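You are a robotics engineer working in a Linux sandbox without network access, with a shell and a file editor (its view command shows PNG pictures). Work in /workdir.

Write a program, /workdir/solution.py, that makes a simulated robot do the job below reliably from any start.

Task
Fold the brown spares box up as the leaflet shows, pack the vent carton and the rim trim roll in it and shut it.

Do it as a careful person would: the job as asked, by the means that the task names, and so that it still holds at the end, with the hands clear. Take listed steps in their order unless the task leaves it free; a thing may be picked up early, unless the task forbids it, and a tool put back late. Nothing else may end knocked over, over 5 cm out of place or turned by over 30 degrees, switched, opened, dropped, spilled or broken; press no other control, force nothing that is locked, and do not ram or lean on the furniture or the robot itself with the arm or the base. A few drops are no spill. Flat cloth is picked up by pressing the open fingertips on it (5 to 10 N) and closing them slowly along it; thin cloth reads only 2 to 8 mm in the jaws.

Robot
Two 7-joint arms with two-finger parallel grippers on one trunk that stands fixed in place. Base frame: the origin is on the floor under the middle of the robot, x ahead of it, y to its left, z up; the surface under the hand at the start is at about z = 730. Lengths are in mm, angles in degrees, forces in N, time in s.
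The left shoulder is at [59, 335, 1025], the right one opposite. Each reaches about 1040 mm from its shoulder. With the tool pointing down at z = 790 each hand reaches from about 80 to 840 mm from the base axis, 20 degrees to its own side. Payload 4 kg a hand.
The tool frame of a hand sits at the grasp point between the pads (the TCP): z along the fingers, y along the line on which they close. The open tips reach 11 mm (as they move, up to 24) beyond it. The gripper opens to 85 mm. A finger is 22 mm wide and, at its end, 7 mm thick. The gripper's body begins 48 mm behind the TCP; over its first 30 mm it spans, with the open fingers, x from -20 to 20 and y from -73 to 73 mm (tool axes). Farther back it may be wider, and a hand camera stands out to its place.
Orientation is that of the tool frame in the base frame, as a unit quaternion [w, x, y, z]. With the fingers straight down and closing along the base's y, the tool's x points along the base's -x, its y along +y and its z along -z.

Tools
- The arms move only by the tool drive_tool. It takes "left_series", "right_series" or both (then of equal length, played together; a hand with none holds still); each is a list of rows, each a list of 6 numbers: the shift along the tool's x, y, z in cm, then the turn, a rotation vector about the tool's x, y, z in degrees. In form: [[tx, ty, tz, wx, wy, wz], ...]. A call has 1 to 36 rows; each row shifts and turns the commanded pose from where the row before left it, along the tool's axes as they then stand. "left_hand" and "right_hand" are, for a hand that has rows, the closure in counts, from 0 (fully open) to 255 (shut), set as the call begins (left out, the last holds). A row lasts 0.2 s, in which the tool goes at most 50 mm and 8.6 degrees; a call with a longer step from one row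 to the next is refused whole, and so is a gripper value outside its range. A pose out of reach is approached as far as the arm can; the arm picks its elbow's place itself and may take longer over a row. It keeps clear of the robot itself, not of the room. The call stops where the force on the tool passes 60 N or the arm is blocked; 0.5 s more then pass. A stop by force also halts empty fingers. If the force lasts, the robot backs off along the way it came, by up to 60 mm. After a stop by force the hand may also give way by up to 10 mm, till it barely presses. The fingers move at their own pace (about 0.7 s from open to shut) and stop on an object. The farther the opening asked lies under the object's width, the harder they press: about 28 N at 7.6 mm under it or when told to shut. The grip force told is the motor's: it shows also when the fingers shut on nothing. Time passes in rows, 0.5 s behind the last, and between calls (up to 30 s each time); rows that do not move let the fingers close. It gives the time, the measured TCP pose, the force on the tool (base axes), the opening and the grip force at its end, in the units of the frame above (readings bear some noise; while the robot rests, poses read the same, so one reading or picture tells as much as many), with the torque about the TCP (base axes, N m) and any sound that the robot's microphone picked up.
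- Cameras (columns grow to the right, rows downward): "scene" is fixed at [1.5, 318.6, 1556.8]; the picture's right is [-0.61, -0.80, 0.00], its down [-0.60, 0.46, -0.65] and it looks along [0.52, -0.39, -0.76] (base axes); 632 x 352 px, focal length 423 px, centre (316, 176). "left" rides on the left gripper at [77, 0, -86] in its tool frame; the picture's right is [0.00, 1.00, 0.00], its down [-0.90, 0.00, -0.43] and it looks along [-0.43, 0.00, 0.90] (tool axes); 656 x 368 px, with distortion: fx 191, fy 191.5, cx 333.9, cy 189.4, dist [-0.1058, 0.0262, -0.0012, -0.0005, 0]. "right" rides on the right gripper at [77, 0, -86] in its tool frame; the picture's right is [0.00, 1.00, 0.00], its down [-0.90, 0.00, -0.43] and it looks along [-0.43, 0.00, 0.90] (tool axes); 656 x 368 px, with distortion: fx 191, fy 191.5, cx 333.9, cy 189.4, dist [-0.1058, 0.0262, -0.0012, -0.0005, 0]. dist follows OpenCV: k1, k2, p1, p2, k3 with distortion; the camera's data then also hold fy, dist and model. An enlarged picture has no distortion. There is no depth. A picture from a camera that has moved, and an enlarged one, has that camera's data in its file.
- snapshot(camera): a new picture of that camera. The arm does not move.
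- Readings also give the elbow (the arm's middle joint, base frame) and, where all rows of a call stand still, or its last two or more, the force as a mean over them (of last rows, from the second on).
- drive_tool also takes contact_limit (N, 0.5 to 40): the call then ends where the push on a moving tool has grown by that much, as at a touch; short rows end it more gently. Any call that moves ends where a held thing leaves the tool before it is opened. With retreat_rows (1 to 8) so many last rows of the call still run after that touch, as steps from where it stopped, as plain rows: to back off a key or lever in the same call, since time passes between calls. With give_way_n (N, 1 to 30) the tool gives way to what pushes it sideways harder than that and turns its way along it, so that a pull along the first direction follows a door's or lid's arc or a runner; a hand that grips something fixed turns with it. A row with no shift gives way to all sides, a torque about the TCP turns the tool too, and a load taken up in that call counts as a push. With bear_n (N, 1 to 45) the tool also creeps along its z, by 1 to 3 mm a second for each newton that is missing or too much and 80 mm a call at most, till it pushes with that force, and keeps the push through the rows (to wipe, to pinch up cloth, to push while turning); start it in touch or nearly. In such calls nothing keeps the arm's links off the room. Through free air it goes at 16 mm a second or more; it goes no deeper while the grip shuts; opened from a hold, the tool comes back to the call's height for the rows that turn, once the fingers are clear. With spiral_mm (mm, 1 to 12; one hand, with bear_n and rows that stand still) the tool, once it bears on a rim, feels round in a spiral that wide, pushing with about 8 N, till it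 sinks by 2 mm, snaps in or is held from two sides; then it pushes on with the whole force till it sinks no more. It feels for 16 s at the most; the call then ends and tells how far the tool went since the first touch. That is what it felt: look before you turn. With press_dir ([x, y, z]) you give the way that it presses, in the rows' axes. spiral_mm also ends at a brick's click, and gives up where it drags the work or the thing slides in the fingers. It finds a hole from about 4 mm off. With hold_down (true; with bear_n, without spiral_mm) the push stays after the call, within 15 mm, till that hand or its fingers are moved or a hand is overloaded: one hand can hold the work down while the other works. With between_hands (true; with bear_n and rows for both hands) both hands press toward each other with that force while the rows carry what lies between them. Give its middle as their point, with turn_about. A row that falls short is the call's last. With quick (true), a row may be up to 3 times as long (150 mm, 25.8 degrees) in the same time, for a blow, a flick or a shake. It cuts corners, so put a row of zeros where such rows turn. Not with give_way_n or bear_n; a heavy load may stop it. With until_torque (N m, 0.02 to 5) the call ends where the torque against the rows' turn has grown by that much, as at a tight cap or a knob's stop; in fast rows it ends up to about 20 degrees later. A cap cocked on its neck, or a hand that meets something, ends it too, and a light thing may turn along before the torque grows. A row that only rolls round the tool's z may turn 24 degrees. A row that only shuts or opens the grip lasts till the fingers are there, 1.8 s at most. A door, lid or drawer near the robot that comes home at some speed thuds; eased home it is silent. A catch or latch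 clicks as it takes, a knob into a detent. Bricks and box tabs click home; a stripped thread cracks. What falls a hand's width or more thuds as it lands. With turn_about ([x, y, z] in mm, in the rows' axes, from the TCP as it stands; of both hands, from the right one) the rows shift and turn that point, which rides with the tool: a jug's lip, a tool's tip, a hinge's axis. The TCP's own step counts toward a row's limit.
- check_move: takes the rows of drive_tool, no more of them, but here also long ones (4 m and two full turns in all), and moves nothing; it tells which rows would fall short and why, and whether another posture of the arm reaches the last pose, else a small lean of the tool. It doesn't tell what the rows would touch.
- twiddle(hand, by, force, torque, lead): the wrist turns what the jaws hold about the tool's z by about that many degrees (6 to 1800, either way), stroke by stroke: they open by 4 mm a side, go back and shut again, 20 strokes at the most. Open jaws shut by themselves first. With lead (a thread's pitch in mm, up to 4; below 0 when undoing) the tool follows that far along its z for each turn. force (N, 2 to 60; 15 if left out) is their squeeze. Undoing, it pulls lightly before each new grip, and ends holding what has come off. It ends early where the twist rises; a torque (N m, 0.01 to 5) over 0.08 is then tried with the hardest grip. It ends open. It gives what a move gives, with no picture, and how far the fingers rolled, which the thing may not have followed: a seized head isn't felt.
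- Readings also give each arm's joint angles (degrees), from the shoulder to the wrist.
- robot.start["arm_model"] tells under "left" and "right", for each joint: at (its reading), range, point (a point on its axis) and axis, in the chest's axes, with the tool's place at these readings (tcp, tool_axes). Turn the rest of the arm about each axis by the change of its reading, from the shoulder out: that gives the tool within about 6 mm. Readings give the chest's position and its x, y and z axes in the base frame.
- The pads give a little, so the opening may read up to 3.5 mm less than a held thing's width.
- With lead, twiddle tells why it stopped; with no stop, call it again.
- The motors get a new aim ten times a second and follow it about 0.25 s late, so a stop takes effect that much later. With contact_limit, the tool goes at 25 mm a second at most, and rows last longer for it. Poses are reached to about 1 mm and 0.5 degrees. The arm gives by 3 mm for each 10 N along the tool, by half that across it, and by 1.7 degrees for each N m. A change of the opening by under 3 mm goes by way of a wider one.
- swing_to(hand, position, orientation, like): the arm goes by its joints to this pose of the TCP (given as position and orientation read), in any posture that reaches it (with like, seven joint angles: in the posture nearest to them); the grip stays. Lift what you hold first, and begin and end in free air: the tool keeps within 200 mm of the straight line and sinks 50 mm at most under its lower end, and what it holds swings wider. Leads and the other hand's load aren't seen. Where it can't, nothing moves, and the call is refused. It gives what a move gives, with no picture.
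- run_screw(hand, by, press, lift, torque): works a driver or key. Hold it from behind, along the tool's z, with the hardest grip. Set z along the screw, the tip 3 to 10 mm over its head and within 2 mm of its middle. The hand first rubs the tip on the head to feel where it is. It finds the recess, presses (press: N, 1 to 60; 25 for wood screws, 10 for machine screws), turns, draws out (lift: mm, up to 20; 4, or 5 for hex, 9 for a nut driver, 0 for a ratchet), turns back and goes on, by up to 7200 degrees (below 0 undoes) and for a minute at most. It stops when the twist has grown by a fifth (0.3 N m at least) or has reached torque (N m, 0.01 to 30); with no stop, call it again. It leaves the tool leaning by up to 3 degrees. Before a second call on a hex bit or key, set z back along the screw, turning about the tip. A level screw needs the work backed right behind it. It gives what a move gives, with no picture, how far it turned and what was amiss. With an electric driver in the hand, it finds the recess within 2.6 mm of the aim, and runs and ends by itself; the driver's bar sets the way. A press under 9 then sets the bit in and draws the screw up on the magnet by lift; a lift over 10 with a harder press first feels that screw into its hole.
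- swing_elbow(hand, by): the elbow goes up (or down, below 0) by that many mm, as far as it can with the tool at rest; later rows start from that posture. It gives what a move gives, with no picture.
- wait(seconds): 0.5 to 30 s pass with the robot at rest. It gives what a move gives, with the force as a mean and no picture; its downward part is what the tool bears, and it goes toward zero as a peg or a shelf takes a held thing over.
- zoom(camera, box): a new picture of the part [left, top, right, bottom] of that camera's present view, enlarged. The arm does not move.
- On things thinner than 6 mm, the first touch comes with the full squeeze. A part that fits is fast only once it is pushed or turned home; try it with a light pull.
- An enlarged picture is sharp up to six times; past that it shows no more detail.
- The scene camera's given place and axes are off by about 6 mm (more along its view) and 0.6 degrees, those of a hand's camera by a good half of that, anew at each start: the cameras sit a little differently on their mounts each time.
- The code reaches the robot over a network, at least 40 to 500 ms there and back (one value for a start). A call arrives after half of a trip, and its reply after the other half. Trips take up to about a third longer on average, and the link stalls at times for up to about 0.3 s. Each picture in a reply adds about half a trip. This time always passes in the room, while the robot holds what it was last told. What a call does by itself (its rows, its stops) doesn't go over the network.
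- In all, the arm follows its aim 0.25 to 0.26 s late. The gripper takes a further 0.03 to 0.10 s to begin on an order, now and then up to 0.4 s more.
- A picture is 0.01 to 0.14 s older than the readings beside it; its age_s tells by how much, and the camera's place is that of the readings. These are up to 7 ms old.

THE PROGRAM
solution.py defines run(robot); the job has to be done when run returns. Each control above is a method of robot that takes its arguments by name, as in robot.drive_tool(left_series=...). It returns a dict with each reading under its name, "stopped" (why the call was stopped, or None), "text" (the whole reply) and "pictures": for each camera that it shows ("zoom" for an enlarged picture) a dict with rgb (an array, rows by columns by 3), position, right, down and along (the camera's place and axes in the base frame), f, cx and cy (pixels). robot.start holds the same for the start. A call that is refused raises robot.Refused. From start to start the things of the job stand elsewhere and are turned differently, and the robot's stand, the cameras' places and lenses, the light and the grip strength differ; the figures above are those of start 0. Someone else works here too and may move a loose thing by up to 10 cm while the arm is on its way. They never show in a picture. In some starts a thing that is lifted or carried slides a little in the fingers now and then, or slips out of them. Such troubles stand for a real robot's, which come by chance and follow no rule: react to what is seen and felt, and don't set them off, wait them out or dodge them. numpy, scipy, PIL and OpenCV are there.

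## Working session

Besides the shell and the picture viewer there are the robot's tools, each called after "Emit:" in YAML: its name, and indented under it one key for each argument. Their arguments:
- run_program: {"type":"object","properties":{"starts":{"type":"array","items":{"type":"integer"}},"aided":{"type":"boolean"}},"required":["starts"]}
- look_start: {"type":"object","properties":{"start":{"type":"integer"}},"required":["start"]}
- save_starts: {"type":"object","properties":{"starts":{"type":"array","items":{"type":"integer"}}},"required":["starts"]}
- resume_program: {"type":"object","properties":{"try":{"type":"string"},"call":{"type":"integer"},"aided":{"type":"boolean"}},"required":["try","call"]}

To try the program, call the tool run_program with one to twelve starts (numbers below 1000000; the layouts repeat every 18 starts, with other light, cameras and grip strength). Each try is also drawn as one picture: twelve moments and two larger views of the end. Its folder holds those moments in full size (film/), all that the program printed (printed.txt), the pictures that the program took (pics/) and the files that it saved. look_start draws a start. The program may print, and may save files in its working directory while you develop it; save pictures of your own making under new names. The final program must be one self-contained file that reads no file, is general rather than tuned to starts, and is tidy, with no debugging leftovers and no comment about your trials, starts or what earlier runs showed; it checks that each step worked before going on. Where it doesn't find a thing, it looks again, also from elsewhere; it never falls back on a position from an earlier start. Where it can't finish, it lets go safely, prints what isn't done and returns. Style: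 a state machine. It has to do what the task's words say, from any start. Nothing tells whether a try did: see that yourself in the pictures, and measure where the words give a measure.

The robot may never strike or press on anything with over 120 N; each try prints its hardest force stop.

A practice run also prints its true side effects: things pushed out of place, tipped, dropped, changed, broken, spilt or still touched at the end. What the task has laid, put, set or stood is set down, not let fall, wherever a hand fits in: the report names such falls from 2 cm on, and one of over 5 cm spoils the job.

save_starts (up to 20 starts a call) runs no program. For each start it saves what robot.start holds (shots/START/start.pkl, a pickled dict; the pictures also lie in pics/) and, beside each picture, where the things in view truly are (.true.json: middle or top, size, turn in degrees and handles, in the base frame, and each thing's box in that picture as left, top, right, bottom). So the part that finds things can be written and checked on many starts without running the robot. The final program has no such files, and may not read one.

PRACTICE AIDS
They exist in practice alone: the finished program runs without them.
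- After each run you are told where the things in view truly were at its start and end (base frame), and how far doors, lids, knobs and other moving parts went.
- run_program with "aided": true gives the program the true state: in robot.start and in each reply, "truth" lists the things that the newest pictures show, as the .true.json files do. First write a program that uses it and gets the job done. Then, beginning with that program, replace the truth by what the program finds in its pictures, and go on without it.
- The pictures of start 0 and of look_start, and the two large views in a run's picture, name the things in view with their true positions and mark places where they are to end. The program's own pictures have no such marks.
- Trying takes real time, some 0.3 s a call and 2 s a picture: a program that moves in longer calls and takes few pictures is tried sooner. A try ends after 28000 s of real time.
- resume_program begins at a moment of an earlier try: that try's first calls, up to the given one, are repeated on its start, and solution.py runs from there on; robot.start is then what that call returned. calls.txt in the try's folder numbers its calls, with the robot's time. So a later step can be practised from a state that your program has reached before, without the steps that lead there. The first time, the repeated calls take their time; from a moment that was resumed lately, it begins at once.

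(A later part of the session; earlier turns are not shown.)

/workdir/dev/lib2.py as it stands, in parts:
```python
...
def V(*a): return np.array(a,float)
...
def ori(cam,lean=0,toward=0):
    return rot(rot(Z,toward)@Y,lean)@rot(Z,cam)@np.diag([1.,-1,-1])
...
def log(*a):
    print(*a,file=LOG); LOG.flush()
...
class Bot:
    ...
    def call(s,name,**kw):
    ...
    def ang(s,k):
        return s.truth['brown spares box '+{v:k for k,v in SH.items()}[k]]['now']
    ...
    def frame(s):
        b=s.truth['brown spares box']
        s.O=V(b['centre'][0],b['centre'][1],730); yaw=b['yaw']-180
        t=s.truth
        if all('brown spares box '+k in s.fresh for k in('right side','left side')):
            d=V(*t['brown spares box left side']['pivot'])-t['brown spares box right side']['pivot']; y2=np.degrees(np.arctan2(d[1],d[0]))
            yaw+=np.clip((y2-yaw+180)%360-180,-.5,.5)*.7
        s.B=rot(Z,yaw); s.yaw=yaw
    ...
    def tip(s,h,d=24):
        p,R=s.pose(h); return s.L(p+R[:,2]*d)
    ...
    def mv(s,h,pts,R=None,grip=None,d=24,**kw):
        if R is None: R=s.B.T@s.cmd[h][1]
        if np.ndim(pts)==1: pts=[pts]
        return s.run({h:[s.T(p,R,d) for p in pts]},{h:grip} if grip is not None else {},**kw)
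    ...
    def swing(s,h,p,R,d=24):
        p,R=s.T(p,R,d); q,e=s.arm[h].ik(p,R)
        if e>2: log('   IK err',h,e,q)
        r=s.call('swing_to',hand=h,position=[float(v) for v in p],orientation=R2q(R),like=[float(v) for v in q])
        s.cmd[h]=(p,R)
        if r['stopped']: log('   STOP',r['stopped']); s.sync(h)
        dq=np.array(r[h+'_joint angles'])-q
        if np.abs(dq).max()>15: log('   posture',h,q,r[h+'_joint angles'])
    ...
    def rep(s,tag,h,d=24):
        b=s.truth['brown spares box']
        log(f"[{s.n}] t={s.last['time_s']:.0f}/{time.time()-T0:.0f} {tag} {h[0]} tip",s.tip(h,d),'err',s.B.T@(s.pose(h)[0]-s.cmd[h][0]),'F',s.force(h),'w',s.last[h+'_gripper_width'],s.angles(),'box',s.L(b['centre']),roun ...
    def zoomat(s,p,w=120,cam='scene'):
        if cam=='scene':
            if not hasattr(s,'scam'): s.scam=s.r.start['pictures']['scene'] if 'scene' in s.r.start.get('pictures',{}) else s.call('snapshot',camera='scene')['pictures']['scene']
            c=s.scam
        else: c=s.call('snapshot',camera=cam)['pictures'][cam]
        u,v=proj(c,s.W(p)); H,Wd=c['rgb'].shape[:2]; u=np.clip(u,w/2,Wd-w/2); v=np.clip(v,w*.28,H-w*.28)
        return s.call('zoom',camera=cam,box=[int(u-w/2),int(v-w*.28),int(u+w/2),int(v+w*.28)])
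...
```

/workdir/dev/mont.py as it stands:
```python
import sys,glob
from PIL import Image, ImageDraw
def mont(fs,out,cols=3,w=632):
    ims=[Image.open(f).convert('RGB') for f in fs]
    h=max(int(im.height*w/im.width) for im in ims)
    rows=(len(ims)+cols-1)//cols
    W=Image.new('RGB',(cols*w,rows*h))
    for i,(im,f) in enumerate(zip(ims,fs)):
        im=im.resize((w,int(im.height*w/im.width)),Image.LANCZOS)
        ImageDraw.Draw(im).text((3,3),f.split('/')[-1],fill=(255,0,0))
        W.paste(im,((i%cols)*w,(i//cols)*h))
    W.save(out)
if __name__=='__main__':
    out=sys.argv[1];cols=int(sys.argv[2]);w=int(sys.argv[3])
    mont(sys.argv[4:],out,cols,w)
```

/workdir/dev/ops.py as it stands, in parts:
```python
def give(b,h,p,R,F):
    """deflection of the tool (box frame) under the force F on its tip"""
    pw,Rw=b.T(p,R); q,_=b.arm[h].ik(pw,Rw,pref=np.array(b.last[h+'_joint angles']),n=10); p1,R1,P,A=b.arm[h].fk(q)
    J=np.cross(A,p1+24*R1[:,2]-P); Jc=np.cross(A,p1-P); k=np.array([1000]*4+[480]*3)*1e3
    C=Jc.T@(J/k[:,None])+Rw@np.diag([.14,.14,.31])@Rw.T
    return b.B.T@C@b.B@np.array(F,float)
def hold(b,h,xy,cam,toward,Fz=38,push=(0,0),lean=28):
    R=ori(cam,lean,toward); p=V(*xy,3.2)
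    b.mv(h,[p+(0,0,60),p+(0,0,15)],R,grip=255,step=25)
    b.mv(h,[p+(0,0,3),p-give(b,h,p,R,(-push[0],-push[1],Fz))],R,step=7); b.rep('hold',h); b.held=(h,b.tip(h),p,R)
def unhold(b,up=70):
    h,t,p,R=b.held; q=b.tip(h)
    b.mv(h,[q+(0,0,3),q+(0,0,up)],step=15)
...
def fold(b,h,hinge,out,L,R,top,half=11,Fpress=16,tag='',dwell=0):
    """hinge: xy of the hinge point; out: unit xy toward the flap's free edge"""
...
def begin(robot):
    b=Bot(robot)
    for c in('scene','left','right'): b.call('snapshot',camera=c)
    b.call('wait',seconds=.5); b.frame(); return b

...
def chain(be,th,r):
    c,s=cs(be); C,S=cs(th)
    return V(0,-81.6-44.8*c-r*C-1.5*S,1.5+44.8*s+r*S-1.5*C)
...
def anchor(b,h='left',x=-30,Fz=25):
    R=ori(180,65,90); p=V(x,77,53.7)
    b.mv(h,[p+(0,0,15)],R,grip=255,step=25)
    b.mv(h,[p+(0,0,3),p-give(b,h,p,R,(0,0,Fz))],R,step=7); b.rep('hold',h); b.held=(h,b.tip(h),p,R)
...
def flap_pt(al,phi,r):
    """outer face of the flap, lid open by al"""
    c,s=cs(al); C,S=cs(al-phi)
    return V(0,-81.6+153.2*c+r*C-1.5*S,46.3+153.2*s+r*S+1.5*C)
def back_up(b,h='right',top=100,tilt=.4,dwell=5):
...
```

```bash
cd /workdir; d=$(ls -d runs/*|tail -1); sed 's/WT=86 IW=94//; s/NS=89 FS=89//' $d/log.txt; python dev/mont.py m1.png 3 500 $d/pics/*zoom.png
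```

```text
[8] t=395/49 hold l tip [  0.5 -19.3   3.3] err [ 4.4 -2.5 14.2] F [ 0.7  1.7 25.3] w 0.1  NBE=87 FBE=87 FW=89? WT=86? IW=94? NW=82 FWg=73 FL=53 box [0. 0. 1.] -0.2 0
[11] t=399/53 pinch r tip [  -1.  -280.1   16.7] err [-1.  -1.1  0.7] F [ 0.1 -2.7  2.4] w 2.8  NBE=87 FBE=87 FW=89? WT=86? IW=94? NW=82 FWg=73 FL=90 box [0. 0. 1.] -0.2 0
[12] t=401/55 lift 25 r tip [  -1.4 -259.4   97.5] err [-1.3  0.3 -0.3] F [ 0.4 -0.2 -0.7] w 2.8  NBE=87 FBE=87 FW=89? WT=86? IW=94? BW=15 LID=12 NW=82 FWg=73 FL=72 box [0. 0. 1.] -0.2 0
[13] t=402/57 lift 50 r tip [  -1.8 -206.8  164.5] err [-1.7  0.2  0. ] F [-1.4  0.7 -1.9] w 3.1  NBE=87 FBE=87 FW=89? WT=86? IW=94? BW=40 LID=12 NW=82 FWg=73 FL=58 box [0. 0. 1.] -0.2 0
[14] t=404/59 lift 75 r tip [  -1.9 -131.1  203.9] err [-1.7  0.2  0. ] F [-4.5 -0.5 -1.4] w 3.1  NBE=88 FBE=88 FW=89? WT=86? IW=94? BW=66 LID=10 NW=82 FWg=73 FL=44 box [ 0.1 -1.   1. ] 0.8 0
[15] t=406/61 lift 100 r tip [ -2.2 -45.3 208.8] err [-1.9  0.3  0. ] F [-2.8 -0.7 -0.1] w 3.1  NBE=90 FBE=90 FW=89? WT=86? IW=94? BW=90 LID=10 NW=82 FWg=73 FL=30 box [ 1.1 -0.9  1. ] 0.8 0
[16] t=412/65 dwell r tip [ -1.9 -45.2 208.8] err [-1.7  0.3  0. ] F [-2.7 -1.  -0.5] w 3.1  NBE=90 FBE=90 FW=89? WT=86? IW=94? BW=90 LID=10 NW=82 FWg=73 FL=30 box [ 1.1 -0.9  1. ] 0.8 0
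[17] t=413/67 back r tip [  -0.4 -206.2  165.8] err [-0.6  1.1  1.2] F [-2.4  0.6 -1.5] w 3.1  NBE=87 FBE=88 FW=89? WT=86? IW=94? BW=48 LID=2 NW=82 FWg=73 FL=61 box [ 1.1 -0.9  1. ] 0.8 0
[19] t=416/69 free r tip [   0.9 -189.1  213.4] err [0.7 1.  1.8] F [ 0.6 -0.5 -1.1] w 41.0  NBE=87 FBE=88 FW=89? WT=86? IW=94? BW=42 NW=82 FWg=73 FL=54 box [ 1.1 -0.9  1. ] 0.8 0
FREE 19
[24] t=428/77 hold l tip [-30.4  76.8  51.2] err [-0.8 -2.4  7.4] F [-0.2  0.6 13.9] w 0.1  NBE=87 FBE=88 FW=89? WT=86? IW=94? BW=42 NW=82 FWg=73 FL=54 box [ 0.1 -1.   1. ] 0.0 0
[26] t=431/80 sweep 40 r tip [  30.9 -248.5  107.5] err [ 1.  -0.2  0.7] F [-1.  -0.9  1.7] w 0.4  NBE=87 FBE=88 FW=89? WT=86? IW=94? BW=43 LID=1 NW=82 FWg=73 FL=82 box [0. 0. 1.] 0.0 0
[27] t=433/82 sweep 50 r tip [  29.5 -225.5  131.6] err [-0.4 -0.3  0.3] F [-0.6 -0.6  0.5] w 0.4  NBE=87 FBE=88 FW=89? WT=86? IW=94? BW=51 LID=2 NW=82 FWg=73 FL=68 box [0. 0. 1.] 0.0 0
[28] t=434/83 sweep 60 r tip [  30.8 -197.8  151.9] err [0.8 0.7 0.4] F [-0.1 -0.3  1.3] w 0.4  NBE=87 FBE=88 FW=89? WT=86? IW=94? BW=59 LID=2 NW=82 FWg=73 FL=60 box [0. 0. 1.] 0.0 0
[29] t=436/84 sweep 70 r tip [  29.5 -168.4  167.3] err [-0.4  0.3  0.3] F [-0.1 -0.7  0.8] w 0.4  NBE=88 FBE=88 FW=89? WT=86? IW=94? BW=66 LID=3 NW=82 FWg=73 FL=54 box [0. 0. 2.] 0.0 0
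[30] t=437/86 sweep 80 r tip [  30.1 -137.2  177. ] err [ 0.1 -0.5 -0.1] F [-0.  -0.6  0.1] w 0.4  NBE=88 FBE=88 FW=89? WT=86? IW=94? BW=74 LID=4 NW=82 FWg=73 FL=54 box [0. 0. 2.] 0.0 0
[31] t=438/88 sweep 90 r tip [  29.8 -104.9  181. ] err [-0.1 -1.2 -0.8] F [-0.6 -0.1  0.8] w 0.4  NBE=89 FBE=89 FW=89? WT=86? IW=94? BW=83 LID=6 NW=82 FWg=73 FL=54 box [1.  0.1 2. ] 0.0 1
[32] t=439/89 sweep 100 r tip [ 30.6 -73.5 178.1] err [ 0.6 -0.3 -0.9] F [ 0.2 -1.1  1.6] w 0.4  NBE=90 FBE=90 FW=89? WT=86? IW=94? BW=90 LID=8 NW=82 FWg=73 FL=54 box [1.  0.1 2. ] 0.0 0
[33] t=440/90 sweep 110 r tip [ 31.  -46.6 174. ] err [1.1 0.  0.4] F [-0.3 -1.1  0.1] w 0.4  NBE=90 FBE=90 FW=89? WT=86? IW=94? BW=91 LID=18 NW=82 FWg=73 FL=54 box [1.  0.1 3. ] 0.0 1
[34] t=441/91 sweep 120 r tip [ 31.4 -20.9 164.8] err [1.4 1.1 0.8] F [-0.1 -1.1 -0.2] w 0.4  NBE=90 FBE=90 FW=89? WT=86? IW=94? BW=91 LID=28 NW=82 FWg=73 FL=54 box [1.  0.1 4. ] 0.0 2
[35] t=442/92 sweep 130 r tip [ 30.6  -2.7 151.3] err [ 0.6 -0.2  0.6] F [-0.8 -0.8  1. ] w 0.4  NBE=90 FBE=90 FW=89? WT=86? IW=94? BW=91 LID=38 NW=82 FWg=73 FL=54 box [1.  0.1 3. ] 0.0 1
[36] t=443/93 sweep 140 r tip [ 31.6  11.9 145.1] err [ 1.5 -2.4 10.9] F [-3.  -8.3 15.9] w 0.4  NBE=90 FBE=90 FW=89? WT=86? IW=94? BW=91 LID=43 NW=82 FWg=72 FL=54 box [1.  0.1 6. ] 0.0 3
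[37] t=444/94 sweep 150 r tip [ 32.4  25.3 148.1] err [ 2.1 -3.1 33. ] F [ -8.8 -18.9  53.6] w 0.4  NBE=95 FBE=96 FW=89? WT=86? IW=94? BW=91 LID=43 NW=80 FWg=72 FL=54 box [ 1.9  1.2 12. ] 0.0 8
   TEXT stops so far: 1, the hardest at 70 N
   KEY stops so far 1, the hardest at 70 N
   KEY stopped in row 1 (right hand) the force on the tool passed its limit at 70 N (the readings are from after the stop); the commanded pose is now the measured one
   STOP stopped in row 1 (right hand): the force on the tool passed its limit at 70 N (the readings are from after the stop); the commanded pose is now the measured one
[38] t=445/95 sweep 155 r tip [ 33.7  27.8 150.7] err [0. 0. 0.] F [-1.9 -3.4  5.7] w 0.4  NBE=100 FBE=100 FW=89? WT=86? IW=94? BW=91 LID=43 NW=79 FWg=72 FL=54 box [ 2.9  1.3 14. ] 1.0 9
SWEPT 38
```

View /workdir/m1.png

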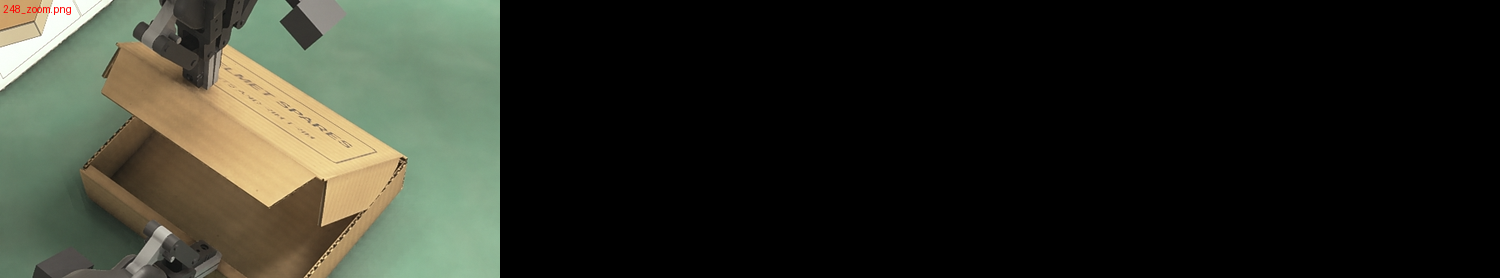

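```bash
cd /workdir; cut -c1-60,150- runs/022_start4/log.txt | sed -n 1,40p | cut -c1-150; sed -n '/^def repress/,/^def run/p' runs/022_start4/solution.py
```

```text
[8] t=340/150 hold l tip [  41.3 -209.4    3.3] err [ 5.9 -53 box [0. 0. 2.] -0.2 0
[9] t=343/154 press r tip [ -74.9 -214.3    6.2] err [-1.5  =73 box [0. 0. 2.] -0.2 0
[10] t=349/161 dwell r tip [ -74.8 -214.3    6.2] err [-1.4 g=73 box [0. 0. 2.] -0.2 0
[11] t=351/164 rest r tip [-130.8 -214.9   74. ] err [-1.3  =73 box [0. 0. 2.] -0.2 0
[17] t=379/189 hold l tip [ -40.2 -207.4    3.2] err [ 3.4 -g=73 box [-1.  -0.1  2. ] -0.3 0
[18] t=382/193 press r tip [  74.8 -213.8    6.6] err [1.3 1 box [-1.  -0.1  2. ] -0.3 0
[19] t=388/199 dwell r tip [  74.9 -213.9    6.6] err [1.3 1 box [-1.  -0.1  2. ] -0.3 0
[20] t=390/201 rest r tip [ 130.8 -213.2   76.7] err [1.4 1.02 box [-1.  -0.1  2. ] -0.3 0
[26] t=406/216 hold l tip [   0.5 -160.4    2.9] err [ 7.8 -=101 box [0. 0. 2.] -0.3 0
[29] t=411/222 preload r tip [  -0.2 -327.7    0. ] err [ -0W=102 FWg=101 box [0. 0. 2.] -0.3 0
[30] t=412/226 lift r tip [  -0.2 -322.4   19.1] err [ -0.1 02 FWg=101 FL=32 box [0. 0. 2.] -0.3 0
[31] t=413/228 rest r tip [   0.1 -337.1    0.4] err [ 0.1  =101 FL=10 box [0. 0. 2.] -0.3 0
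  follow [ 0.  -0.1  0. ]
[32] t=417/232 sweep r tip [   0.3 -268.7   21.6] err [ 0.5 g=101 FL=140 box [-0.   0.1  2. ] -0.3 0
[33] t=418/235 press 171.4 r tip [   0.4 -261.4    6.3] err 102 FWg=101 FL=172 box [-0.   0.1  2. ] -0.3 0
[34] t=419/236 press 171.8 r tip [   0.5 -261.4    6.1] err 102 FWg=101 FL=172 box [-0.   0.1  2. ] -0.3 0
[35] t=420/237 press 172.0 r tip [   0.4 -261.4    6. ] err 102 FWg=101 FL=172 box [-0.   0.1  2. ] -0.3 0
[36] t=421/239 press 172.2 r tip [   0.5 -261.3    5.9] err NW=102 FWg=101 FL=172 box [-0.   0.1  2. ] -0.3 0
[37] t=427/245 dwell r tip [   0.6 -261.3    5.9] err [ 1.2 g=101 FL=172 box [1.  0.2 2. ] 0.7 0
[38] t=429/249 rest r tip [  -0.5 -318.1   75.5] err [-0.6 -=101 FL=103 box [1.  0.2 2. ] 0.7 0
[42] t=434/256 end l tip [ -0.7  -1.2 131.1] err [-0.8 -1.1  FL=103 box [-0.   0.1  2. ] -0.3 0
CREASED 42
def repress(b,h,hinge,out,L,R,top,dwell):
    o=V(*out,0); H=V(*hinge,0)
    def P(th,r,up=0):
        c,s=cs(th); return H+o*(r*c+11)+Z*(r*s+up)
    b.mv(h,[P(50,L,50),P(60,L-7)]+[P(t,L-7) for t in range(75,166,15)]+[P(top,L-7,1)],R); b.rep('press',h)
    b.call('wait',seconds=dwell); b.rep('dwell',h)
    b.mv(h,[P(t,L-7,6) for t in np.arange(top-5,89,-15)]+[P(70,L+5,8),P(0,L-10,75)],R); b.rep('rest',h)
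def run(robot):
```

```bash
cd /workdir; cat >> dev/ops.py <<'E'
def sweep(b,h='right',x=30,end=155):
    R=ori(270)
    b.mv(h,[(x,-290,230),(x,-290,120)],R,grip=255)
    b.mv(h,[chain(min(90,th*.9),th,154.7)+V(x,-11,-18) for th in(45,55,65,75,85)],R,step=15); b.rep(f'sweep',h)
    b.mv(h,[chain(min(90,th*.9),th,135)+V(x,-11,0) for th in(95,105,115,125,135)],R,step=15); b.rep(f'sweep',h)
    for th in(145,end):
        b.mv(h,chain(90,th,135)+V(x,-11,0),ori(270,(th-135)/2,0)); b.rep(f'sweep {th}',h)
def tuck(b,h='right',x=30,rf=22):
    R=ori(270,10,0); e=V(x,11,1)
    c=flap_pt(25,53,0)
    b.mv(h,[c+V(x,-11,2),c+e+V(0,0,1)],R,step=10); b.rep('corner',h)
    b.mv(h,flap_pt(25,53,rf)+e,R,step=10); b.rep('on flap',h)
    C=np.array([give(b,h,c,R,k) for k in np.eye(3)]).T
    for al,ph,f in((24,65,1.5),(22,78,3.5),(20,90,5),(18,100,6),(16,104,6.5),(13,103,6.5),(10,100,6.5)):
        b.mv(h,flap_pt(al,ph,rf)+e-C@V(0,f,1.5),R,step=5); b.rep(f'tuck {al} {ph}',h)
    log('TUCKED',b.n); b.zoomat((0,40,50),150)
    t=b.tip(h); b.mv(h,[t+(0,4,1),t+(0,6,40)],step=8); b.rep('off',h)
def press(b,h='right',x=30):
    R=ori(270,10,0)
    b.mv(h,[(x,45,90)],R)
    for z in(65,58,52,48,45): b.mv(h,(x,45,z),R,step=5); b.rep(f'press {z}',h)
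E
cat dev/lib2.py dev/ops.py > solution.py; cat >> solution.py <<'E'
def run(robot):
    b=begin(robot); h='right'
    b.swing('left',(0,-160,100),ori(180,28,90)); b.swing('right',(0,-330,100),ori(270)); b.frame()
    hold(b,'left',(0,-160),180,90,push=(0,-8))
    fold(b,'right',(0,-279.6),(0,-1),36.9,ori(270),98,Fpress=0)
    unhold(b); b.mv('left',[(0,-100,100),(0,-20,100)]); b.swing('right',(0,-300,100),ori(180)); b.frame()
    hold(b,'left',(0,-20),180,90,Fz=25); back_up(b); unhold(b,100)
    b.mv('left',(0,80,120)); b.swing('left',(-30,77,110),ori(180,65,90)); b.swing('right',(30,-280,230),ori(270)); b.frame(); log('READY',b.n)
    anchor(b,Fz=28); sweep(b); log('SWEPT',b.n)
    tuck(b); t=b.tip('left'); b.mv('left',[t+(0,0,4),t+(0,60,20)],step=10); b.rep('left off',h)
    press(b); b.mv(h,(30,45,120),step=10); b.rep('free',h); b.call('wait',seconds=10); b.rep('free',h)
    b.zoomat((0,0,50),170)
E
```

```text
(no output)
```

Emit:
resume_program:
  try: "022_start4"
  call: 171
  aided: true

```text
start 4: the program ran to its end; ended at 540 s after 65 calls; force stops 0; side effects: none; picture: runs/028_start4/film.png
truly, at the start (base frame, mm): brown spares box middle [466.0, -7.0, 731.0], turned 174.0 degrees; vent carton middle [385.0, 251.0, 744.0], turned 99.0 degrees; brown spares box inside top [466.0, -9.0, 733.0], turned 174.0 degrees; rim trim roll middle [594.0, 234.0, 740.0], turned 11.0 degrees; brown spares box inner wall middle [482.0, 147.0, 731.0], turned to 0.0 degrees (shut 90.0, open 0.0); brown spares box back wall middle [456.0, -111.0, 731.0], turned to -0.0 degrees (shut 90.0, open 0.0); brown spares box wall top middle [479.0, 122.0, 731.0], turned to -0.0 degrees (shut 90.0, open 0.0); brown spares box front wall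 middle [477.0, 96.0, 731.0], turned to -0.0 degrees (shut 90.0, open 0.0); brown spares box lid middle [446.0, -210.0, 731.0], turned to 0.0 degrees (shut 90.0, open 0.0); brown spares box right back ear middle [337.0, -98.0, 731.0], turned to 0.0 degrees (shut 90.0, open 0.0); brown spares box left front ear middle [595.0, 87.0, 731.0], turned to -0.0 degrees (shut 90.0, open 0.0); brown spares box left back ear middle [574.0, -123.0, 731.0], turned to 0.0 degrees (shut 90.0, open 0.0); brown spares box right side middle [348.0, 5.0, 731.0], turned to 0.0 degrees (shut 90.0, open 0.0); brown spares box right lid wing middle [337.0, -201.0, 731.0], turned to 0.0 degrees (shut 90.0, open 0.0); brown spares box left side middle [585.0, -19.0, 731.0], turned to 0.0 degrees (shut 90.0, open 0.0); brown spares box left lid wing middle [554.0, -224.0, 731.0], turned to 0.0 degrees (shut 90.0, open 0.0)
truly, at the end (base frame, mm): brown spares box middle [483.0, -30.0, 731.0], turned -170.0 degrees; vent carton middle [385.0, 251.0, 744.0], turned 99.0 degrees; brown spares box inside top [483.0, -32.0, 733.0], turned -170.0 degrees; rim trim roll middle [594.0, 234.0, 740.0], turned 11.0 degrees; brown spares box wall top middle [470.0, 47.0, 777.0], turned to 85.4 degrees (shut 90.0, open 0.0); brown spares box inner wall middle [470.0, 44.0, 755.0], turned to 93.6 degrees (shut 90.0, open 0.0); brown spares box front wall middle [469.0, 51.0, 754.0], turned to 89.3 degrees (shut 90.0, open 0.0); brown spares box left side middle [578.0, -14.0, 754.0], turned to 88.9 degrees (shut 90.0, open 0.0); brown spares box lid flap middle [498.0, -118.0, 929.0], turned to 49.6 degrees (shut 90.0, open 0.0); brown spares box left lid wing middle [586.0, -104.0, 843.0], turned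 to 101.2 degrees (shut 90.0, open 0.0); brown spares box lid middle [501.0, -136.0, 841.0], turned to 45.6 degrees (shut 90.0, open 0.0); brown spares box right side middle [387.0, -46.0, 754.0], turned to 88.9 degrees (shut 90.0, open 0.0); brown spares box left back ear middle [567.0, -96.0, 754.0], turned to 87.5 degrees (shut 90.0, open 0.0); brown spares box right lid wing middle [411.0, -134.0, 843.0], turned to 101.4 degrees (shut 90.0, open 0.0); brown spares box back wall middle [499.0, -126.0, 748.0], turned to 47.6 degrees (shut 90.0, open 0.0); brown spares box right back ear middle [426.0, -120.0, 754.0], turned to 87.2 degrees (shut 90.0, open 0.0)
truly, parts that move: brown spares box inner wall turns from 90 (shut) to 0 (open) degrees: 0 at the start, 0 to 93.6 on the way, 93.6 at the end; brown spares box back wall turns from 90 (shut) to 0 (open) degrees: -0 at the start, -0.2 to 90.6 on the way, 47.6 at the end; brown spares box wall top turns from 90 (shut) to 0 (open) degrees: -0 at the start, -0 to 85.5 on the way, 85.4 at the end; brown spares box front wall turns from 90 (shut) to 0 (open) degrees: -0 at the start, -0 to 89.4 on the way, 89.3 at the end; brown spares box lid turns from 90 (shut) to 0 (open) degrees: 0 at the start, -0.1 to 84.4 on the way, 45.6 at the end; brown spares box right back ear turns from 90 (shut) to 0 (open) degrees: 0 at the start, 0 to 90.1 on the way, 87.2 at the end; brown spares box left front ear turns from 90 (shut) to 0 (open) degrees: -0 at the start, -0 to 89.6 on the way, 89.6 at the end; brown spares box left back ear turns from 90 (shut) to 0 (open) degrees: 0 at the start, 0 to 90.1 on the way, 87.5 at the end
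```

```bash
cd /workdir; d=$(ls -d runs/*|tail -1); sed 's/WT=[0-9?]* IW=[0-9?]*//; s/NS=89 FS=89//; s/NBE.*FW=[0-9?]*//' $d/log.txt | tail -n +16; python dev/mont.py m1.png 2 700 $d/pics/*zoom.png
```

```text
[30] t=462/134 back r tip [  -0.8 -206.9  164.5] err [-0.9  0.2 -0.1] F [-1.4 -1.5  4. ] w 3.0  FFE=90   BW=46 LID=3 NW=102 FWg=101 FL=62 box [0. 0. 1.] -0.3 0
[32] t=466/139 free r tip [   0.7 -189.5  212.5] err [0.6 0.4 1. ] F [ 0.4 -0.3 -0.2] w 40.6  FFE=90   BW=41 NW=102 FWg=101 FL=50 box [0. 0. 1.] -0.3 0
FREE 32
READY 36
[38] t=493/160 hold l tip [-29.3  81.6  39.8] err [0.2 1.2 0.6] F [-0.2  0.3  0.9] w 0.1  FFE=90   BW=40 NW=102 FWg=101 FL=50 box [ 0.5 -5.   1. ] 0.8 0
[40] t=499/166 sweep r tip [  29.6 -118.6  180.2] err [-0.4 -0.6 -0.8] F [-0.5 -0.9  0.6] w 0.0  FFE=90   BW=80 LID=5 NW=102 FWg=101 FL=50 box [ 0.3 -3.   2. ] 1.8 0
[41] t=502/170 sweep r tip [ 29.9   2.4 141.6] err [-0.1  0.6 -1.2] F [ 0.2 -1.5  1. ] w 0.0  FFE=90   BW=91 LID=44 NW=102 FWg=101 FL=50 box [ 6.2 -1.4  2. ] 5.8 0
[42] t=502/171 sweep 145 r tip [ 29.1  16.7 123.9] err [-1.  -0.4 -1.1] F [-0.5 -0.7  0.4] w 0.0  FFE=90   BW=91 LID=54 NW=102 FWg=101 FL=50 box [ 8.2 -1.2  2. ] 7.8 0
[43] t=503/173 sweep 155 r tip [ 29.4  29.1 104.9] err [-0.6 -0.   0.2] F [-0.4  0.9  0.8] w 0.0  FFE=90   BW=91 LID=64 NW=102 FWg=101 FL=50 box [11.   0.1  1. ] 9.8 0
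SWEPT 43
[44] t=505/175 corner r tip [ 29.6  68.8 114.7] err [-0.4 -0.2  0.3] F [0.4 0.6 0. ] w 0.0  FFE=90   BW=90 LID=64 NW=101 FWg=101 FL=50 box [23.6  5.4  1. ] 17.8 0
[45] t=507/177 on flap r tip [ 30.2  87.9 103.3] err [ 0.2 -0.5  0.2] F [-0.8 -0.1  1.5] w 0.0  FFE=90   BW=90 LID=68 NW=101 FWg=101 FL=50 box [23.7  4.4  1. ] 17.8 0
[46] t=508/178 tuck 24 65 r tip [30.6 85.1 96.3] err [ 0.5 -0.6  1.2] F [-0.1 -0.5  0.9] w 0.0  FFE=90   BW=90 LID=70 NW=101 FWg=101 FL=50 box [24.3 -1.6  1. ] 17.8 0
[47] t=509/180 tuck 22 78 r tip [31.  82.6 86.9] err [0.6 0.1 1.1] F [ 1.3 -0.1  0.6] w 0.0  FFE=90   BW=90 LID=73 NW=101 FWg=101 FL=50 box [25.9 -7.4  1. ] 16.8 0
[48] t=510/182 tuck 20 90 r tip [31.7 78.5 78. ] err [ 1.1 -0.3  0.2] F [ 0.8 -0.1  1.6] w 0.0  FFE=90   BW=90 LID=76 NW=101 FWg=101 FL=50 box [ 25.6 -14.5   1. ] 15.8 0
[49] t=511/183 tuck 18 100 r tip [31.2 75.1 71.4] err [ 0.4 -0.4  0.2] F [ 0.2 -0.1  0.8] w 0.0  FFE=90   BW=90 LID=78 NW=101 FWg=101 FL=50 box [ 26.1 -19.5   1. ] 15.8 0
[50] t=512/186 tuck 16 104 r tip [30.7 74.1 65.7] err [-0.2 -0.3  0.1] F [ 0.3  0.1 -0.3] w 0.0  FFE=90   BW=90 LID=80 NW=101 FWg=101 FL=50 box [ 26.4 -22.5   1. ] 15.8 0
[51] t=513/187 tuck 13 103 r tip [31.7 75.3 57. ] err [ 0.8 -0.4 -0.8] F [0.2 0.4 0.9] w 0.0  FFE=90   BW=90 LID=83 NW=101 FWg=101 FL=50 box [ 27.5 -23.4   1. ] 15.8 0
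[52] t=515/188 tuck 10 100 r tip [31.5 76.8 50.2] err [ 0.7 -0.5  0.3] F [-0.1  0.3  1.7] w 0.0  FFE=90   BW=90 LID=84 NW=101 FWg=101 FL=50 box [ 27.5 -23.4   1. ] 15.8 0
TUCKED 52
[55] t=517/193 off r tip [31.1 83.3 89.3] err [-0.5  0.4 -0.9] F [0.1 0.6 0.5] w 0.0  FFE=90   BW=48 LID=46 NW=101? FWg=101 FL=50 box [ 27.6 -24.4   1. ] 15.8 0
[56] t=520/195 left off r tip [31.2 83.1 89. ] err [-0.4  0.2 -1.2] F [1.  0.9 0.4] w 0.0  FFE=90   BW=48 LID=46 NW=101? FWg=101 FL=50 box [ 27.6 -24.4   1. ] 15.8 0
[58] t=522/198 press 65 r tip [30.2 45.1 65.2] err [0.2 0.1 0.2] F [0.  0.6 0.1] w 0.0  FFE=90   BW=48 LID=46 NW=101? FWg=101 FL=50 box [ 27.6 -24.4   1. ] 15.8 0
[59] t=523/199 press 58 r tip [30.1 44.6 57.4] err [ 0.1 -0.4 -0.6] F [ 0.5 -0.  -0.5] w 0.0  FFE=90   BW=48 LID=46 NW=101? FWg=101 FL=50 box [ 27.6 -24.4   1. ] 15.8 0
[60] t=524/200 press 52 r tip [29.5 45.4 51. ] err [-0.5  0.4 -1. ] F [-0.3 -0.5 -0.3] w 0.0  FFE=90   BW=48 LID=46 NW=101 FWg=101 FL=50? box [ 27.6 -24.4   1. ] 15.8 0
[61] t=525/201 press 48 r tip [30.4 45.2 48.7] err [0.4 0.2 0.7] F [-0.9 -0.2  2.5] w 0.0  FFE=90   BW=48 LID=46 NW=101 FWg=101 FL=50? box [ 27.6 -24.4   1. ] 15.8 0
[62] t=526/202 press 45 r tip [30.4 45.4 48.2] err [0.4 0.3 3.2] F [-1.7 -1.7  7.3] w 0.0  FFE=90   BW=48 LID=46 NW=101 FWg=101 FL=50? box [ 27.6 -24.4   2. ] 15.8 0
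[63] t=529/205 free r tip [ 31.3  46.4 119.3] err [ 1.3  1.3 -0.7] F [ 0.3  0.2 -0.4] w 0.0  FFE=90   BW=48 LID=46 NW=101 FWg=101 FL=50 box [ 27.6 -24.4   1. ] 15.8 0
[64] t=539/212 free r tip [ 31.3  46.3 119.3] err [ 1.3  1.3 -0.7] F [ 0.  0. -0.] w 0.0  FFE=90   BW=48 LID=46 NW=101 FWg=101 FL=50 box [ 27.6 -24.4   1. ] 15.8 0
```

View /workdir/m1.png

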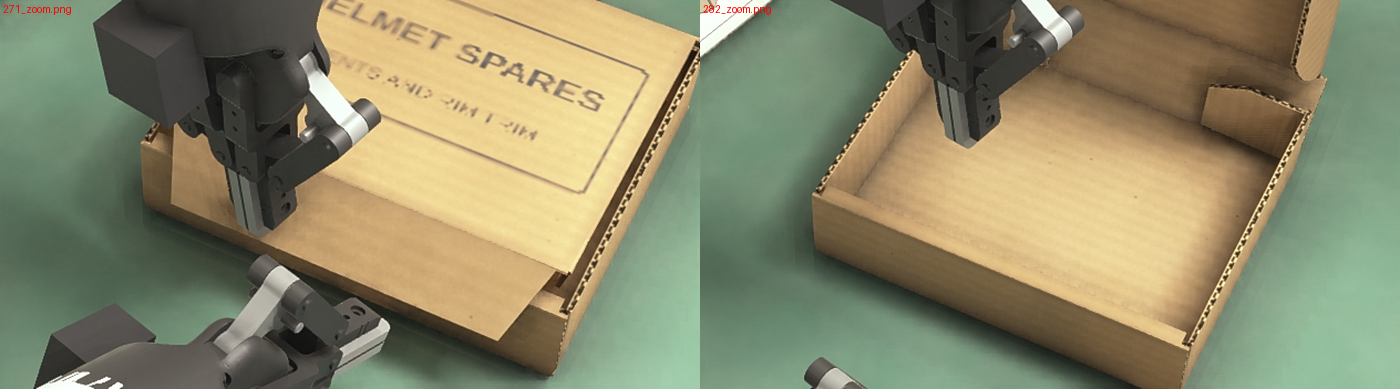

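```bash
cd /workdir; cat >> dev/ops.py <<'E'
RA=ori(270,84,90)
def anchor(b,h='left',x=-18,Fz=30):
    R=RA; p=V(x,74,59)
    b.mv(h,[p+(0,0,15)],R,grip=255,step=25)
    b.mv(h,[p+(0,0,3),p-give(b,h,p,R,(0,0,Fz))],R,step=7); b.rep('hold',h); b.held=(h,b.tip(h),p,R)
E
cat dev/lib2.py dev/ops.py > solution.py; cat >> solution.py <<'E'
def run(robot):
    b=begin(robot); h='right'
    b.swing('left',(-18,74,110),RA); b.swing('right',(0,-280,230),ori(270)); b.frame(); log('READY',b.n, b.last['left_joint angles'])
    anchor(b,Fz=30); sweep(b,x=10); log('SWEPT',b.n)
    tuck(b,x=18); t=b.tip('left'); b.mv('left',[t+(0,0,4),t+(0,60,20)],step=10); b.rep('left off',h)
    press(b,x=0); b.mv(h,(0,45,120),step=10); b.rep('free',h); b.call('wait',seconds=10); b.rep('free',h)
    b.zoomat((0,0,50),170)
E
```

```text
(no output)
```

Emit:
resume_program:
  try: "028_start4"
  call: 207
  aided: true

```text
start 4: the program ran to its end; ended at 547 s after 35 calls; force stops 0; side effects: none; picture: runs/029_start4/film.png
truly, at the start (base frame, mm): brown spares box middle [466.0, -7.0, 731.0], turned 174.0 degrees; vent carton middle [385.0, 251.0, 744.0], turned 99.0 degrees; brown spares box inside top [466.0, -9.0, 733.0], turned 174.0 degrees; rim trim roll middle [594.0, 234.0, 740.0], turned 11.0 degrees; brown spares box inner wall middle [482.0, 147.0, 731.0], turned to 0.0 degrees (shut 90.0, open 0.0); brown spares box back wall middle [456.0, -111.0, 731.0], turned to -0.0 degrees (shut 90.0, open 0.0); brown spares box wall top middle [479.0, 122.0, 731.0], turned to -0.0 degrees (shut 90.0, open 0.0); brown spares box front wall middle [477.0, 96.0, 731.0], turned to -0.0 degrees (shut 90.0, open 0.0); brown spares box lid middle [446.0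, -210.0, 731.0], turned to 0.0 degrees (shut 90.0, open 0.0); brown spares box right back ear middle [337.0, -98.0, 731.0], turned to 0.0 degrees (shut 90.0, open 0.0); brown spares box left front ear middle [595.0, 87.0, 731.0], turned to -0.0 degrees (shut 90.0, open 0.0); brown spares box left back ear middle [574.0, -123.0, 731.0], turned to 0.0 degrees (shut 90.0, open 0.0); brown spares box right side middle [348.0, 5.0, 731.0], turned to 0.0 degrees (shut 90.0, open 0.0); brown spares box right lid wing middle [337.0, -201.0, 731.0], turned to 0.0 degrees (shut 90.0, open 0.0); brown spares box left side middle [585.0, -19.0, 731.0], turned to 0.0 degrees (shut 90.0, open 0.0); brown spares box left lid wing middle [554.0, -224.0, 731.0], turned to 0.0 degrees (shut 90.0, open 0.0)
truly, at the end (base frame, mm): brown spares box middle [458.0, -4.0, 731.0], turned 174.0 degrees; vent carton middle [385.0, 251.0, 744.0], turned 99.0 degrees; brown spares box inside top [458.0, -5.0, 733.0], turned 174.0 degrees; rim trim roll middle [594.0, 234.0, 740.0], turned 11.0 degrees; brown spares box wall top middle [466.0, 75.0, 776.0], turned to 94.0 degrees (shut 90.0, open 0.0); brown spares box front wall middle [466.0, 78.0, 754.0], turned to 89.4 degrees (shut 90.0, open 0.0); brown spares box inner wall middle [465.0, 71.0, 754.0], turned to 85.1 degrees (shut 90.0, open 0.0); brown spares box left side middle [554.0, -13.0, 754.0], turned to 89.8 degrees (shut 90.0, open 0.0); brown spares box right side middle [362.0, 6.0, 754.0], turned to 89.8 degrees (shut 90.0, open 0.0); brown spares box lid flap middle [447.0, -114.0, 929.0], turned to 49.7 degrees (shut 90.0, open 0.0); brown spares box lid middle [446.0, -121.0, 840.0], turned to 40.2 degrees (shut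 90.0, open 0.0); brown spares box left lid wing middle [536.0, -114.0, 844.0], turned to 101.2 degrees (shut 90.0, open 0.0); brown spares box right lid wing middle [360.0, -96.0, 844.0], turned to 101.3 degrees (shut 90.0, open 0.0); brown spares box left back ear middle [521.0, -89.0, 754.0], turned to 87.5 degrees (shut 90.0, open 0.0); brown spares box right back ear middle [379.0, -76.0, 754.0], turned to 87.2 degrees (shut 90.0, open 0.0); brown spares box back wall middle [449.0, -100.0, 748.0], turned to 45.8 degrees (shut 90.0, open 0.0)
truly, parts that move: brown spares box inner wall turns from 90 (shut) to 0 (open) degrees: 0 at the start, 0 to 93.6 on the way, 85.1 at the end; brown spares box back wall turns from 90 (shut) to 0 (open) degrees: -0 at the start, -0.2 to 90.6 on the way, 45.8 at the end; brown spares box wall top turns from 90 (shut) to 0 (open) degrees: -0 at the start, -0 to 94 on the way, 94 at the end; brown spares box front wall turns from 90 (shut) to 0 (open) degrees: -0 at the start, -0 to 90.7 on the way, 89.4 at the end; brown spares box lid turns from 90 (shut) to 0 (open) degrees: 0 at the start, -0.1 to 75.2 on the way, 40.2 at the end; brown spares box right back ear turns from 90 (shut) to 0 (open) degrees: 0 at the start, 0 to 90.1 on the way, 87.2 at the end; brown spares box left front ear turns from 90 (shut) to 0 (open) degrees: -0 at the start, -0 to -0 on the way, -0 at the end; brown spares box left back ear turns from 90 (shut) to 0 (open) degrees: 0 at the start, 0 to 90.1 on the way, 87.5 at the end
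```

```bash
cd /workdir; d=$(ls -d runs/*|tail -1); sed 's/WT=[0-9?]* IW=[0-9?]*//; s/NS=89 FS=89//; s/NBE.*FW=[0-9?]*//' $d/log.txt ; python dev/mont.py m1.png 2 700 $d/pics/*zoom.png
```

```text
READY 6 [-51.0, 101.0, -71.4, 104.1, 6.9, 39.0, 106.5]
[8] t=499/126 hold l tip [-18.1  74.8  58.5] err [-1.3 -0.5 14. ] F [-0.9 -0.6 27.9] w 0.1    BW=42 NW=102 FWg=101 FL=50 box [0. 0. 1.] -0.2 0
[10] t=504/137 sweep r tip [   9.  -119.   180.3] err [-1.  -1.  -0.7] F [ 0.  -0.3  1.3] w 0.0    BW=79 LID=5 NW=102 FWg=101 FL=50 box [0. 0. 2.] -0.2 0
[11] t=507/143 sweep r tip [  9.6   2.1 142.2] err [-0.4  0.3 -0.6] F [-1.  -0.3  0.4] w 0.0    BW=91 LID=44 NW=102 FWg=101 FL=50 box [0. 0. 3.] -0.2 1
[12] t=508/145 sweep 145 r tip [  9.3  16.9 123.7] err [-0.7 -0.2 -1.3] F [-0.2  0.1  0.8] w 0.0    BW=91 LID=55 NW=102 FWg=101 FL=50 box [0. 0. 2.] -0.2 0
[13] t=509/148 sweep 155 r tip [  8.7  29.1 104.7] err [-1.3  0.  -0. ] F [0.4 0.  0.7] w 0.0    BW=91 LID=65 NW=102 FWg=101 FL=50 box [0. 0. 2.] -0.2 0
SWEPT 13
[14] t=511/152 corner r tip [ 17.3  68.5 114.9] err [-0.7 -0.5  0.5] F [ 0.2 -0.8  0.3] w 0.0    BW=90 LID=64 NW=101 FWg=101 FL=50 box [0. 0. 2.] -0.2 0
[15] t=512/155 on flap r tip [ 18.   87.8 103.5] err [ 0.  -0.5  0.4] F [-0.   0.4  0.5] w 0.0    BW=90 LID=65 NW=101 FWg=101 FL=50 box [0. 0. 2.] -0.2 0
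[16] t=514/157 tuck 24 65 r tip [17.8 85.5 96.5] err [-0.3 -0.2  1.4] F [-0.8  1.5  0.4] w 0.0    BW=87 LID=70 NW=101 FWg=101 FL=55 box [0. 0. 1.] -0.2 0
[17] t=515/159 tuck 22 78 r tip [18.2 83.7 87. ] err [-0.2  1.2  1.2] F [-0.8  2.6  0.7] w 0.0    BW=85 LID=75 NW=101 FWg=101 FL=65 box [0. 0. 1.] -0.2 0
[18] t=516/160 tuck 20 90 r tip [18.3 82.3 84.5] err [-0.4  3.4  6.7] F [-2.4  5.9  8.9] w 0.0    BW=85 LID=75 NW=101 FWg=101 FL=70 box [0. 0. 1.] -0.2 0
[19] t=517/163 tuck 18 100 r tip [18.3 82.3 84.1] err [-0.5  6.5 13. ] F [-3.1  8.8 17.8] w 0.0    BW=85 LID=75 NW=101 FWg=101 FL=70 box [0. 0. 1.] -0.2 0
[20] t=518/165 tuck 16 104 r tip [18.5 82.9 82.7] err [-0.5  8.2 17.2] F [-1.8  9.6 23.6] w 0.0    BW=85 LID=75 NW=101 FWg=101 FL=70 box [0. 0. 1.] -0.2 0
[21] t=519/167 tuck 13 103 r tip [19.6 86.4 77.4] err [ 0.6 10.3 19.7] F [-2.8 12.4 26.7] w 0.0 NS=90 FS=90   BW=85 LID=75 NW=101 FWg=101 FL=72 box [ 0.1 -1.   1. ] -0.2 0
[22] t=520/170 tuck 10 100 r tip [20.4 90.1 72.5] err [ 1.2 12.2 22.7] F [-2.  13.4 31. ] w 0.0 NS=90 FS=90   BW=85 LID=75 NW=101 FWg=101 FL=73 box [ 0.1 -1.   1. ] -0.2 0
TUCKED 22
[25] t=524/178 off r tip [ 19.4  95.5 111.6] err [-1.  -0.6 -1. ] F [-0.3 -0.  -0.9] w 0.0 NS=90 FS=90   BW=46 LID=40 NW=101 FWg=101 FL=50 box [ 0.1 -1.   2. ] -0.2 0
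[26] t=527/182 left off r tip [ 19.5  95.8 111.3] err [-0.8 -0.2 -1.3] F [ 0.5  0.6 -0.1] w 0.0 NS=90 FS=90   BW=46 LID=40 NW=101 FWg=101 FL=50 box [ 0.1 -1.   1. ] -0.2 0
[28] t=530/184 press 65 r tip [-0.5 44.9 65.4] err [-0.5 -0.   0.4] F [-0.4 -0.   0.2] w 0.0 NS=90 FS=90   BW=46 LID=40 NW=101 FWg=101 FL=50 box [ 0.1 -1.   1. ] -0.2 0
[29] t=531/185 press 58 r tip [-0.3 44.8 58.1] err [-0.3 -0.2  0.1] F [ 0.2 -0.1 -0.2] w 0.0 NS=90 FS=90   BW=46 LID=40 NW=101 FWg=101 FL=50 box [ 0.1 -1.   1. ] -0.2 0
[30] t=532/186 press 52 r tip [-0.1 44.9 51.6] err [-0.2 -0.1 -0.4] F [ 0.8 -0.2  0. ] w 0.0 NS=90 FS=90   BW=46 LID=40 NW=101 FWg=101 FL=50 box [ 0.1 -1.   1. ] -0.2 0
[31] t=533/187 press 48 r tip [-0.1 45.4 47.9] err [-0.1  0.4 -0.1] F [-0.5 -0.4  0.1] w 0.0 NS=90 FS=90   BW=46 LID=40 NW=101 FWg=101 FL=50 box [ 0.1 -1.   1. ] -0.2 0
[32] t=534/188 press 45 r tip [-0.1 45.8 44.5] err [-0.1  0.8 -0.5] F [-1.   0.3  0.2] w 0.0 NS=90 FS=90   BW=46 LID=40 NW=101 FWg=101 FL=50 box [ 0.1 -1.   1. ] -0.2 0
[33] t=536/189 free r tip [  0.6  46.1 119.6] err [ 0.5  1.2 -0.4] F [ 0.4 -0.3  0.1] w 0.0 NS=90 FS=90   BW=46 LID=40 NW=101 FWg=101 FL=50 box [ 0.1 -1.   1. ] -0.2 0
[34] t=547/196 free r tip [  0.6  46.1 119.3] err [ 0.6  1.1 -0.7] F [0.  0.1 0.1] w 0.0 NS=90 FS=90   BW=46 LID=40 NW=101 FWg=101 FL=50 box [ 0.1 -1.   1. ] -0.2 0
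```

View /workdir/m1.png

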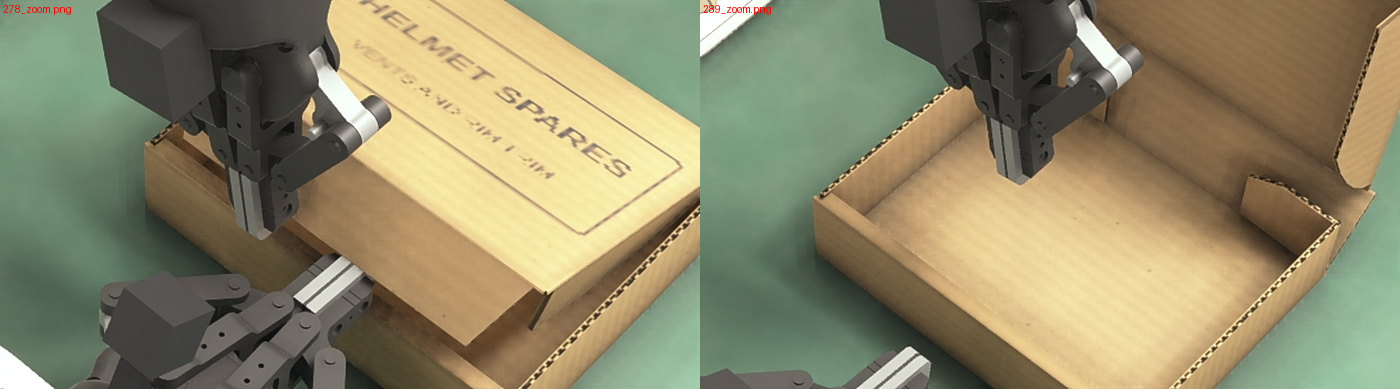

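```bash
cd /workdir; cat >> dev/ops.py <<'E'
def tuck(b,h='right',x=30,rf=22):
    R=ori(270,10,0); e=V(x,11,1)
    c=flap_pt(31,50,0)
    b.mv(h,[c+V(x,-11,2),c+e+V(0,0,1)],R,step=10); b.rep('corner',h)
    b.mv(h,flap_pt(31,50,rf-2)+e,R,step=10); b.rep('on flap',h)
    C=np.array([give(b,h,c,R,k) for k in np.eye(3)]).T
    for al,ph,f,lag in((30,60,1.5,6),(29,75,3.5,6),(28,88,5,6),(26,98,6,6),(22,100,6.5,5),(17,100,6.5,4),(13,99,6.5,4),(10,97,6.5,3)):
        b.mv(h,flap_pt(al,ph,rf)+e-Y*lag-C@V(0,f,1.5),R,step=5); b.rep(f'tuck {al} {ph}',h)
    log('TUCKED',b.n); b.zoomat((0,40,50),150)
    t=b.tip(h); b.mv(h,[t+(0,4,1),t+(0,6,40)],step=8); b.rep('off',h)
E
cat dev/lib2.py dev/ops.py > solution.py; cat >> solution.py <<'E'
def run(robot):
    b=begin(robot); h='right'
    b.swing('left',(-18,74,110),RA); b.swing('right',(0,-280,230),ori(270)); b.frame(); log('READY',b.n, b.last['left_joint angles'])
    anchor(b,Fz=30); sweep(b,x=10,end=149); log('SWEPT',b.n)
    tuck(b,x=18); t=b.tip('left'); b.mv('left',[t+(0,0,4),t+(0,60,20)],step=10); b.rep('left off',h)
    if b.ang('LID')>70:
        press(b,x=0); b.mv(h,(0,45,120),step=10); b.rep('free',h); b.call('wait',seconds=10); b.rep('free',h)
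    b.zoomat((0,0,50),170)
E
```

```text
(no output)
```

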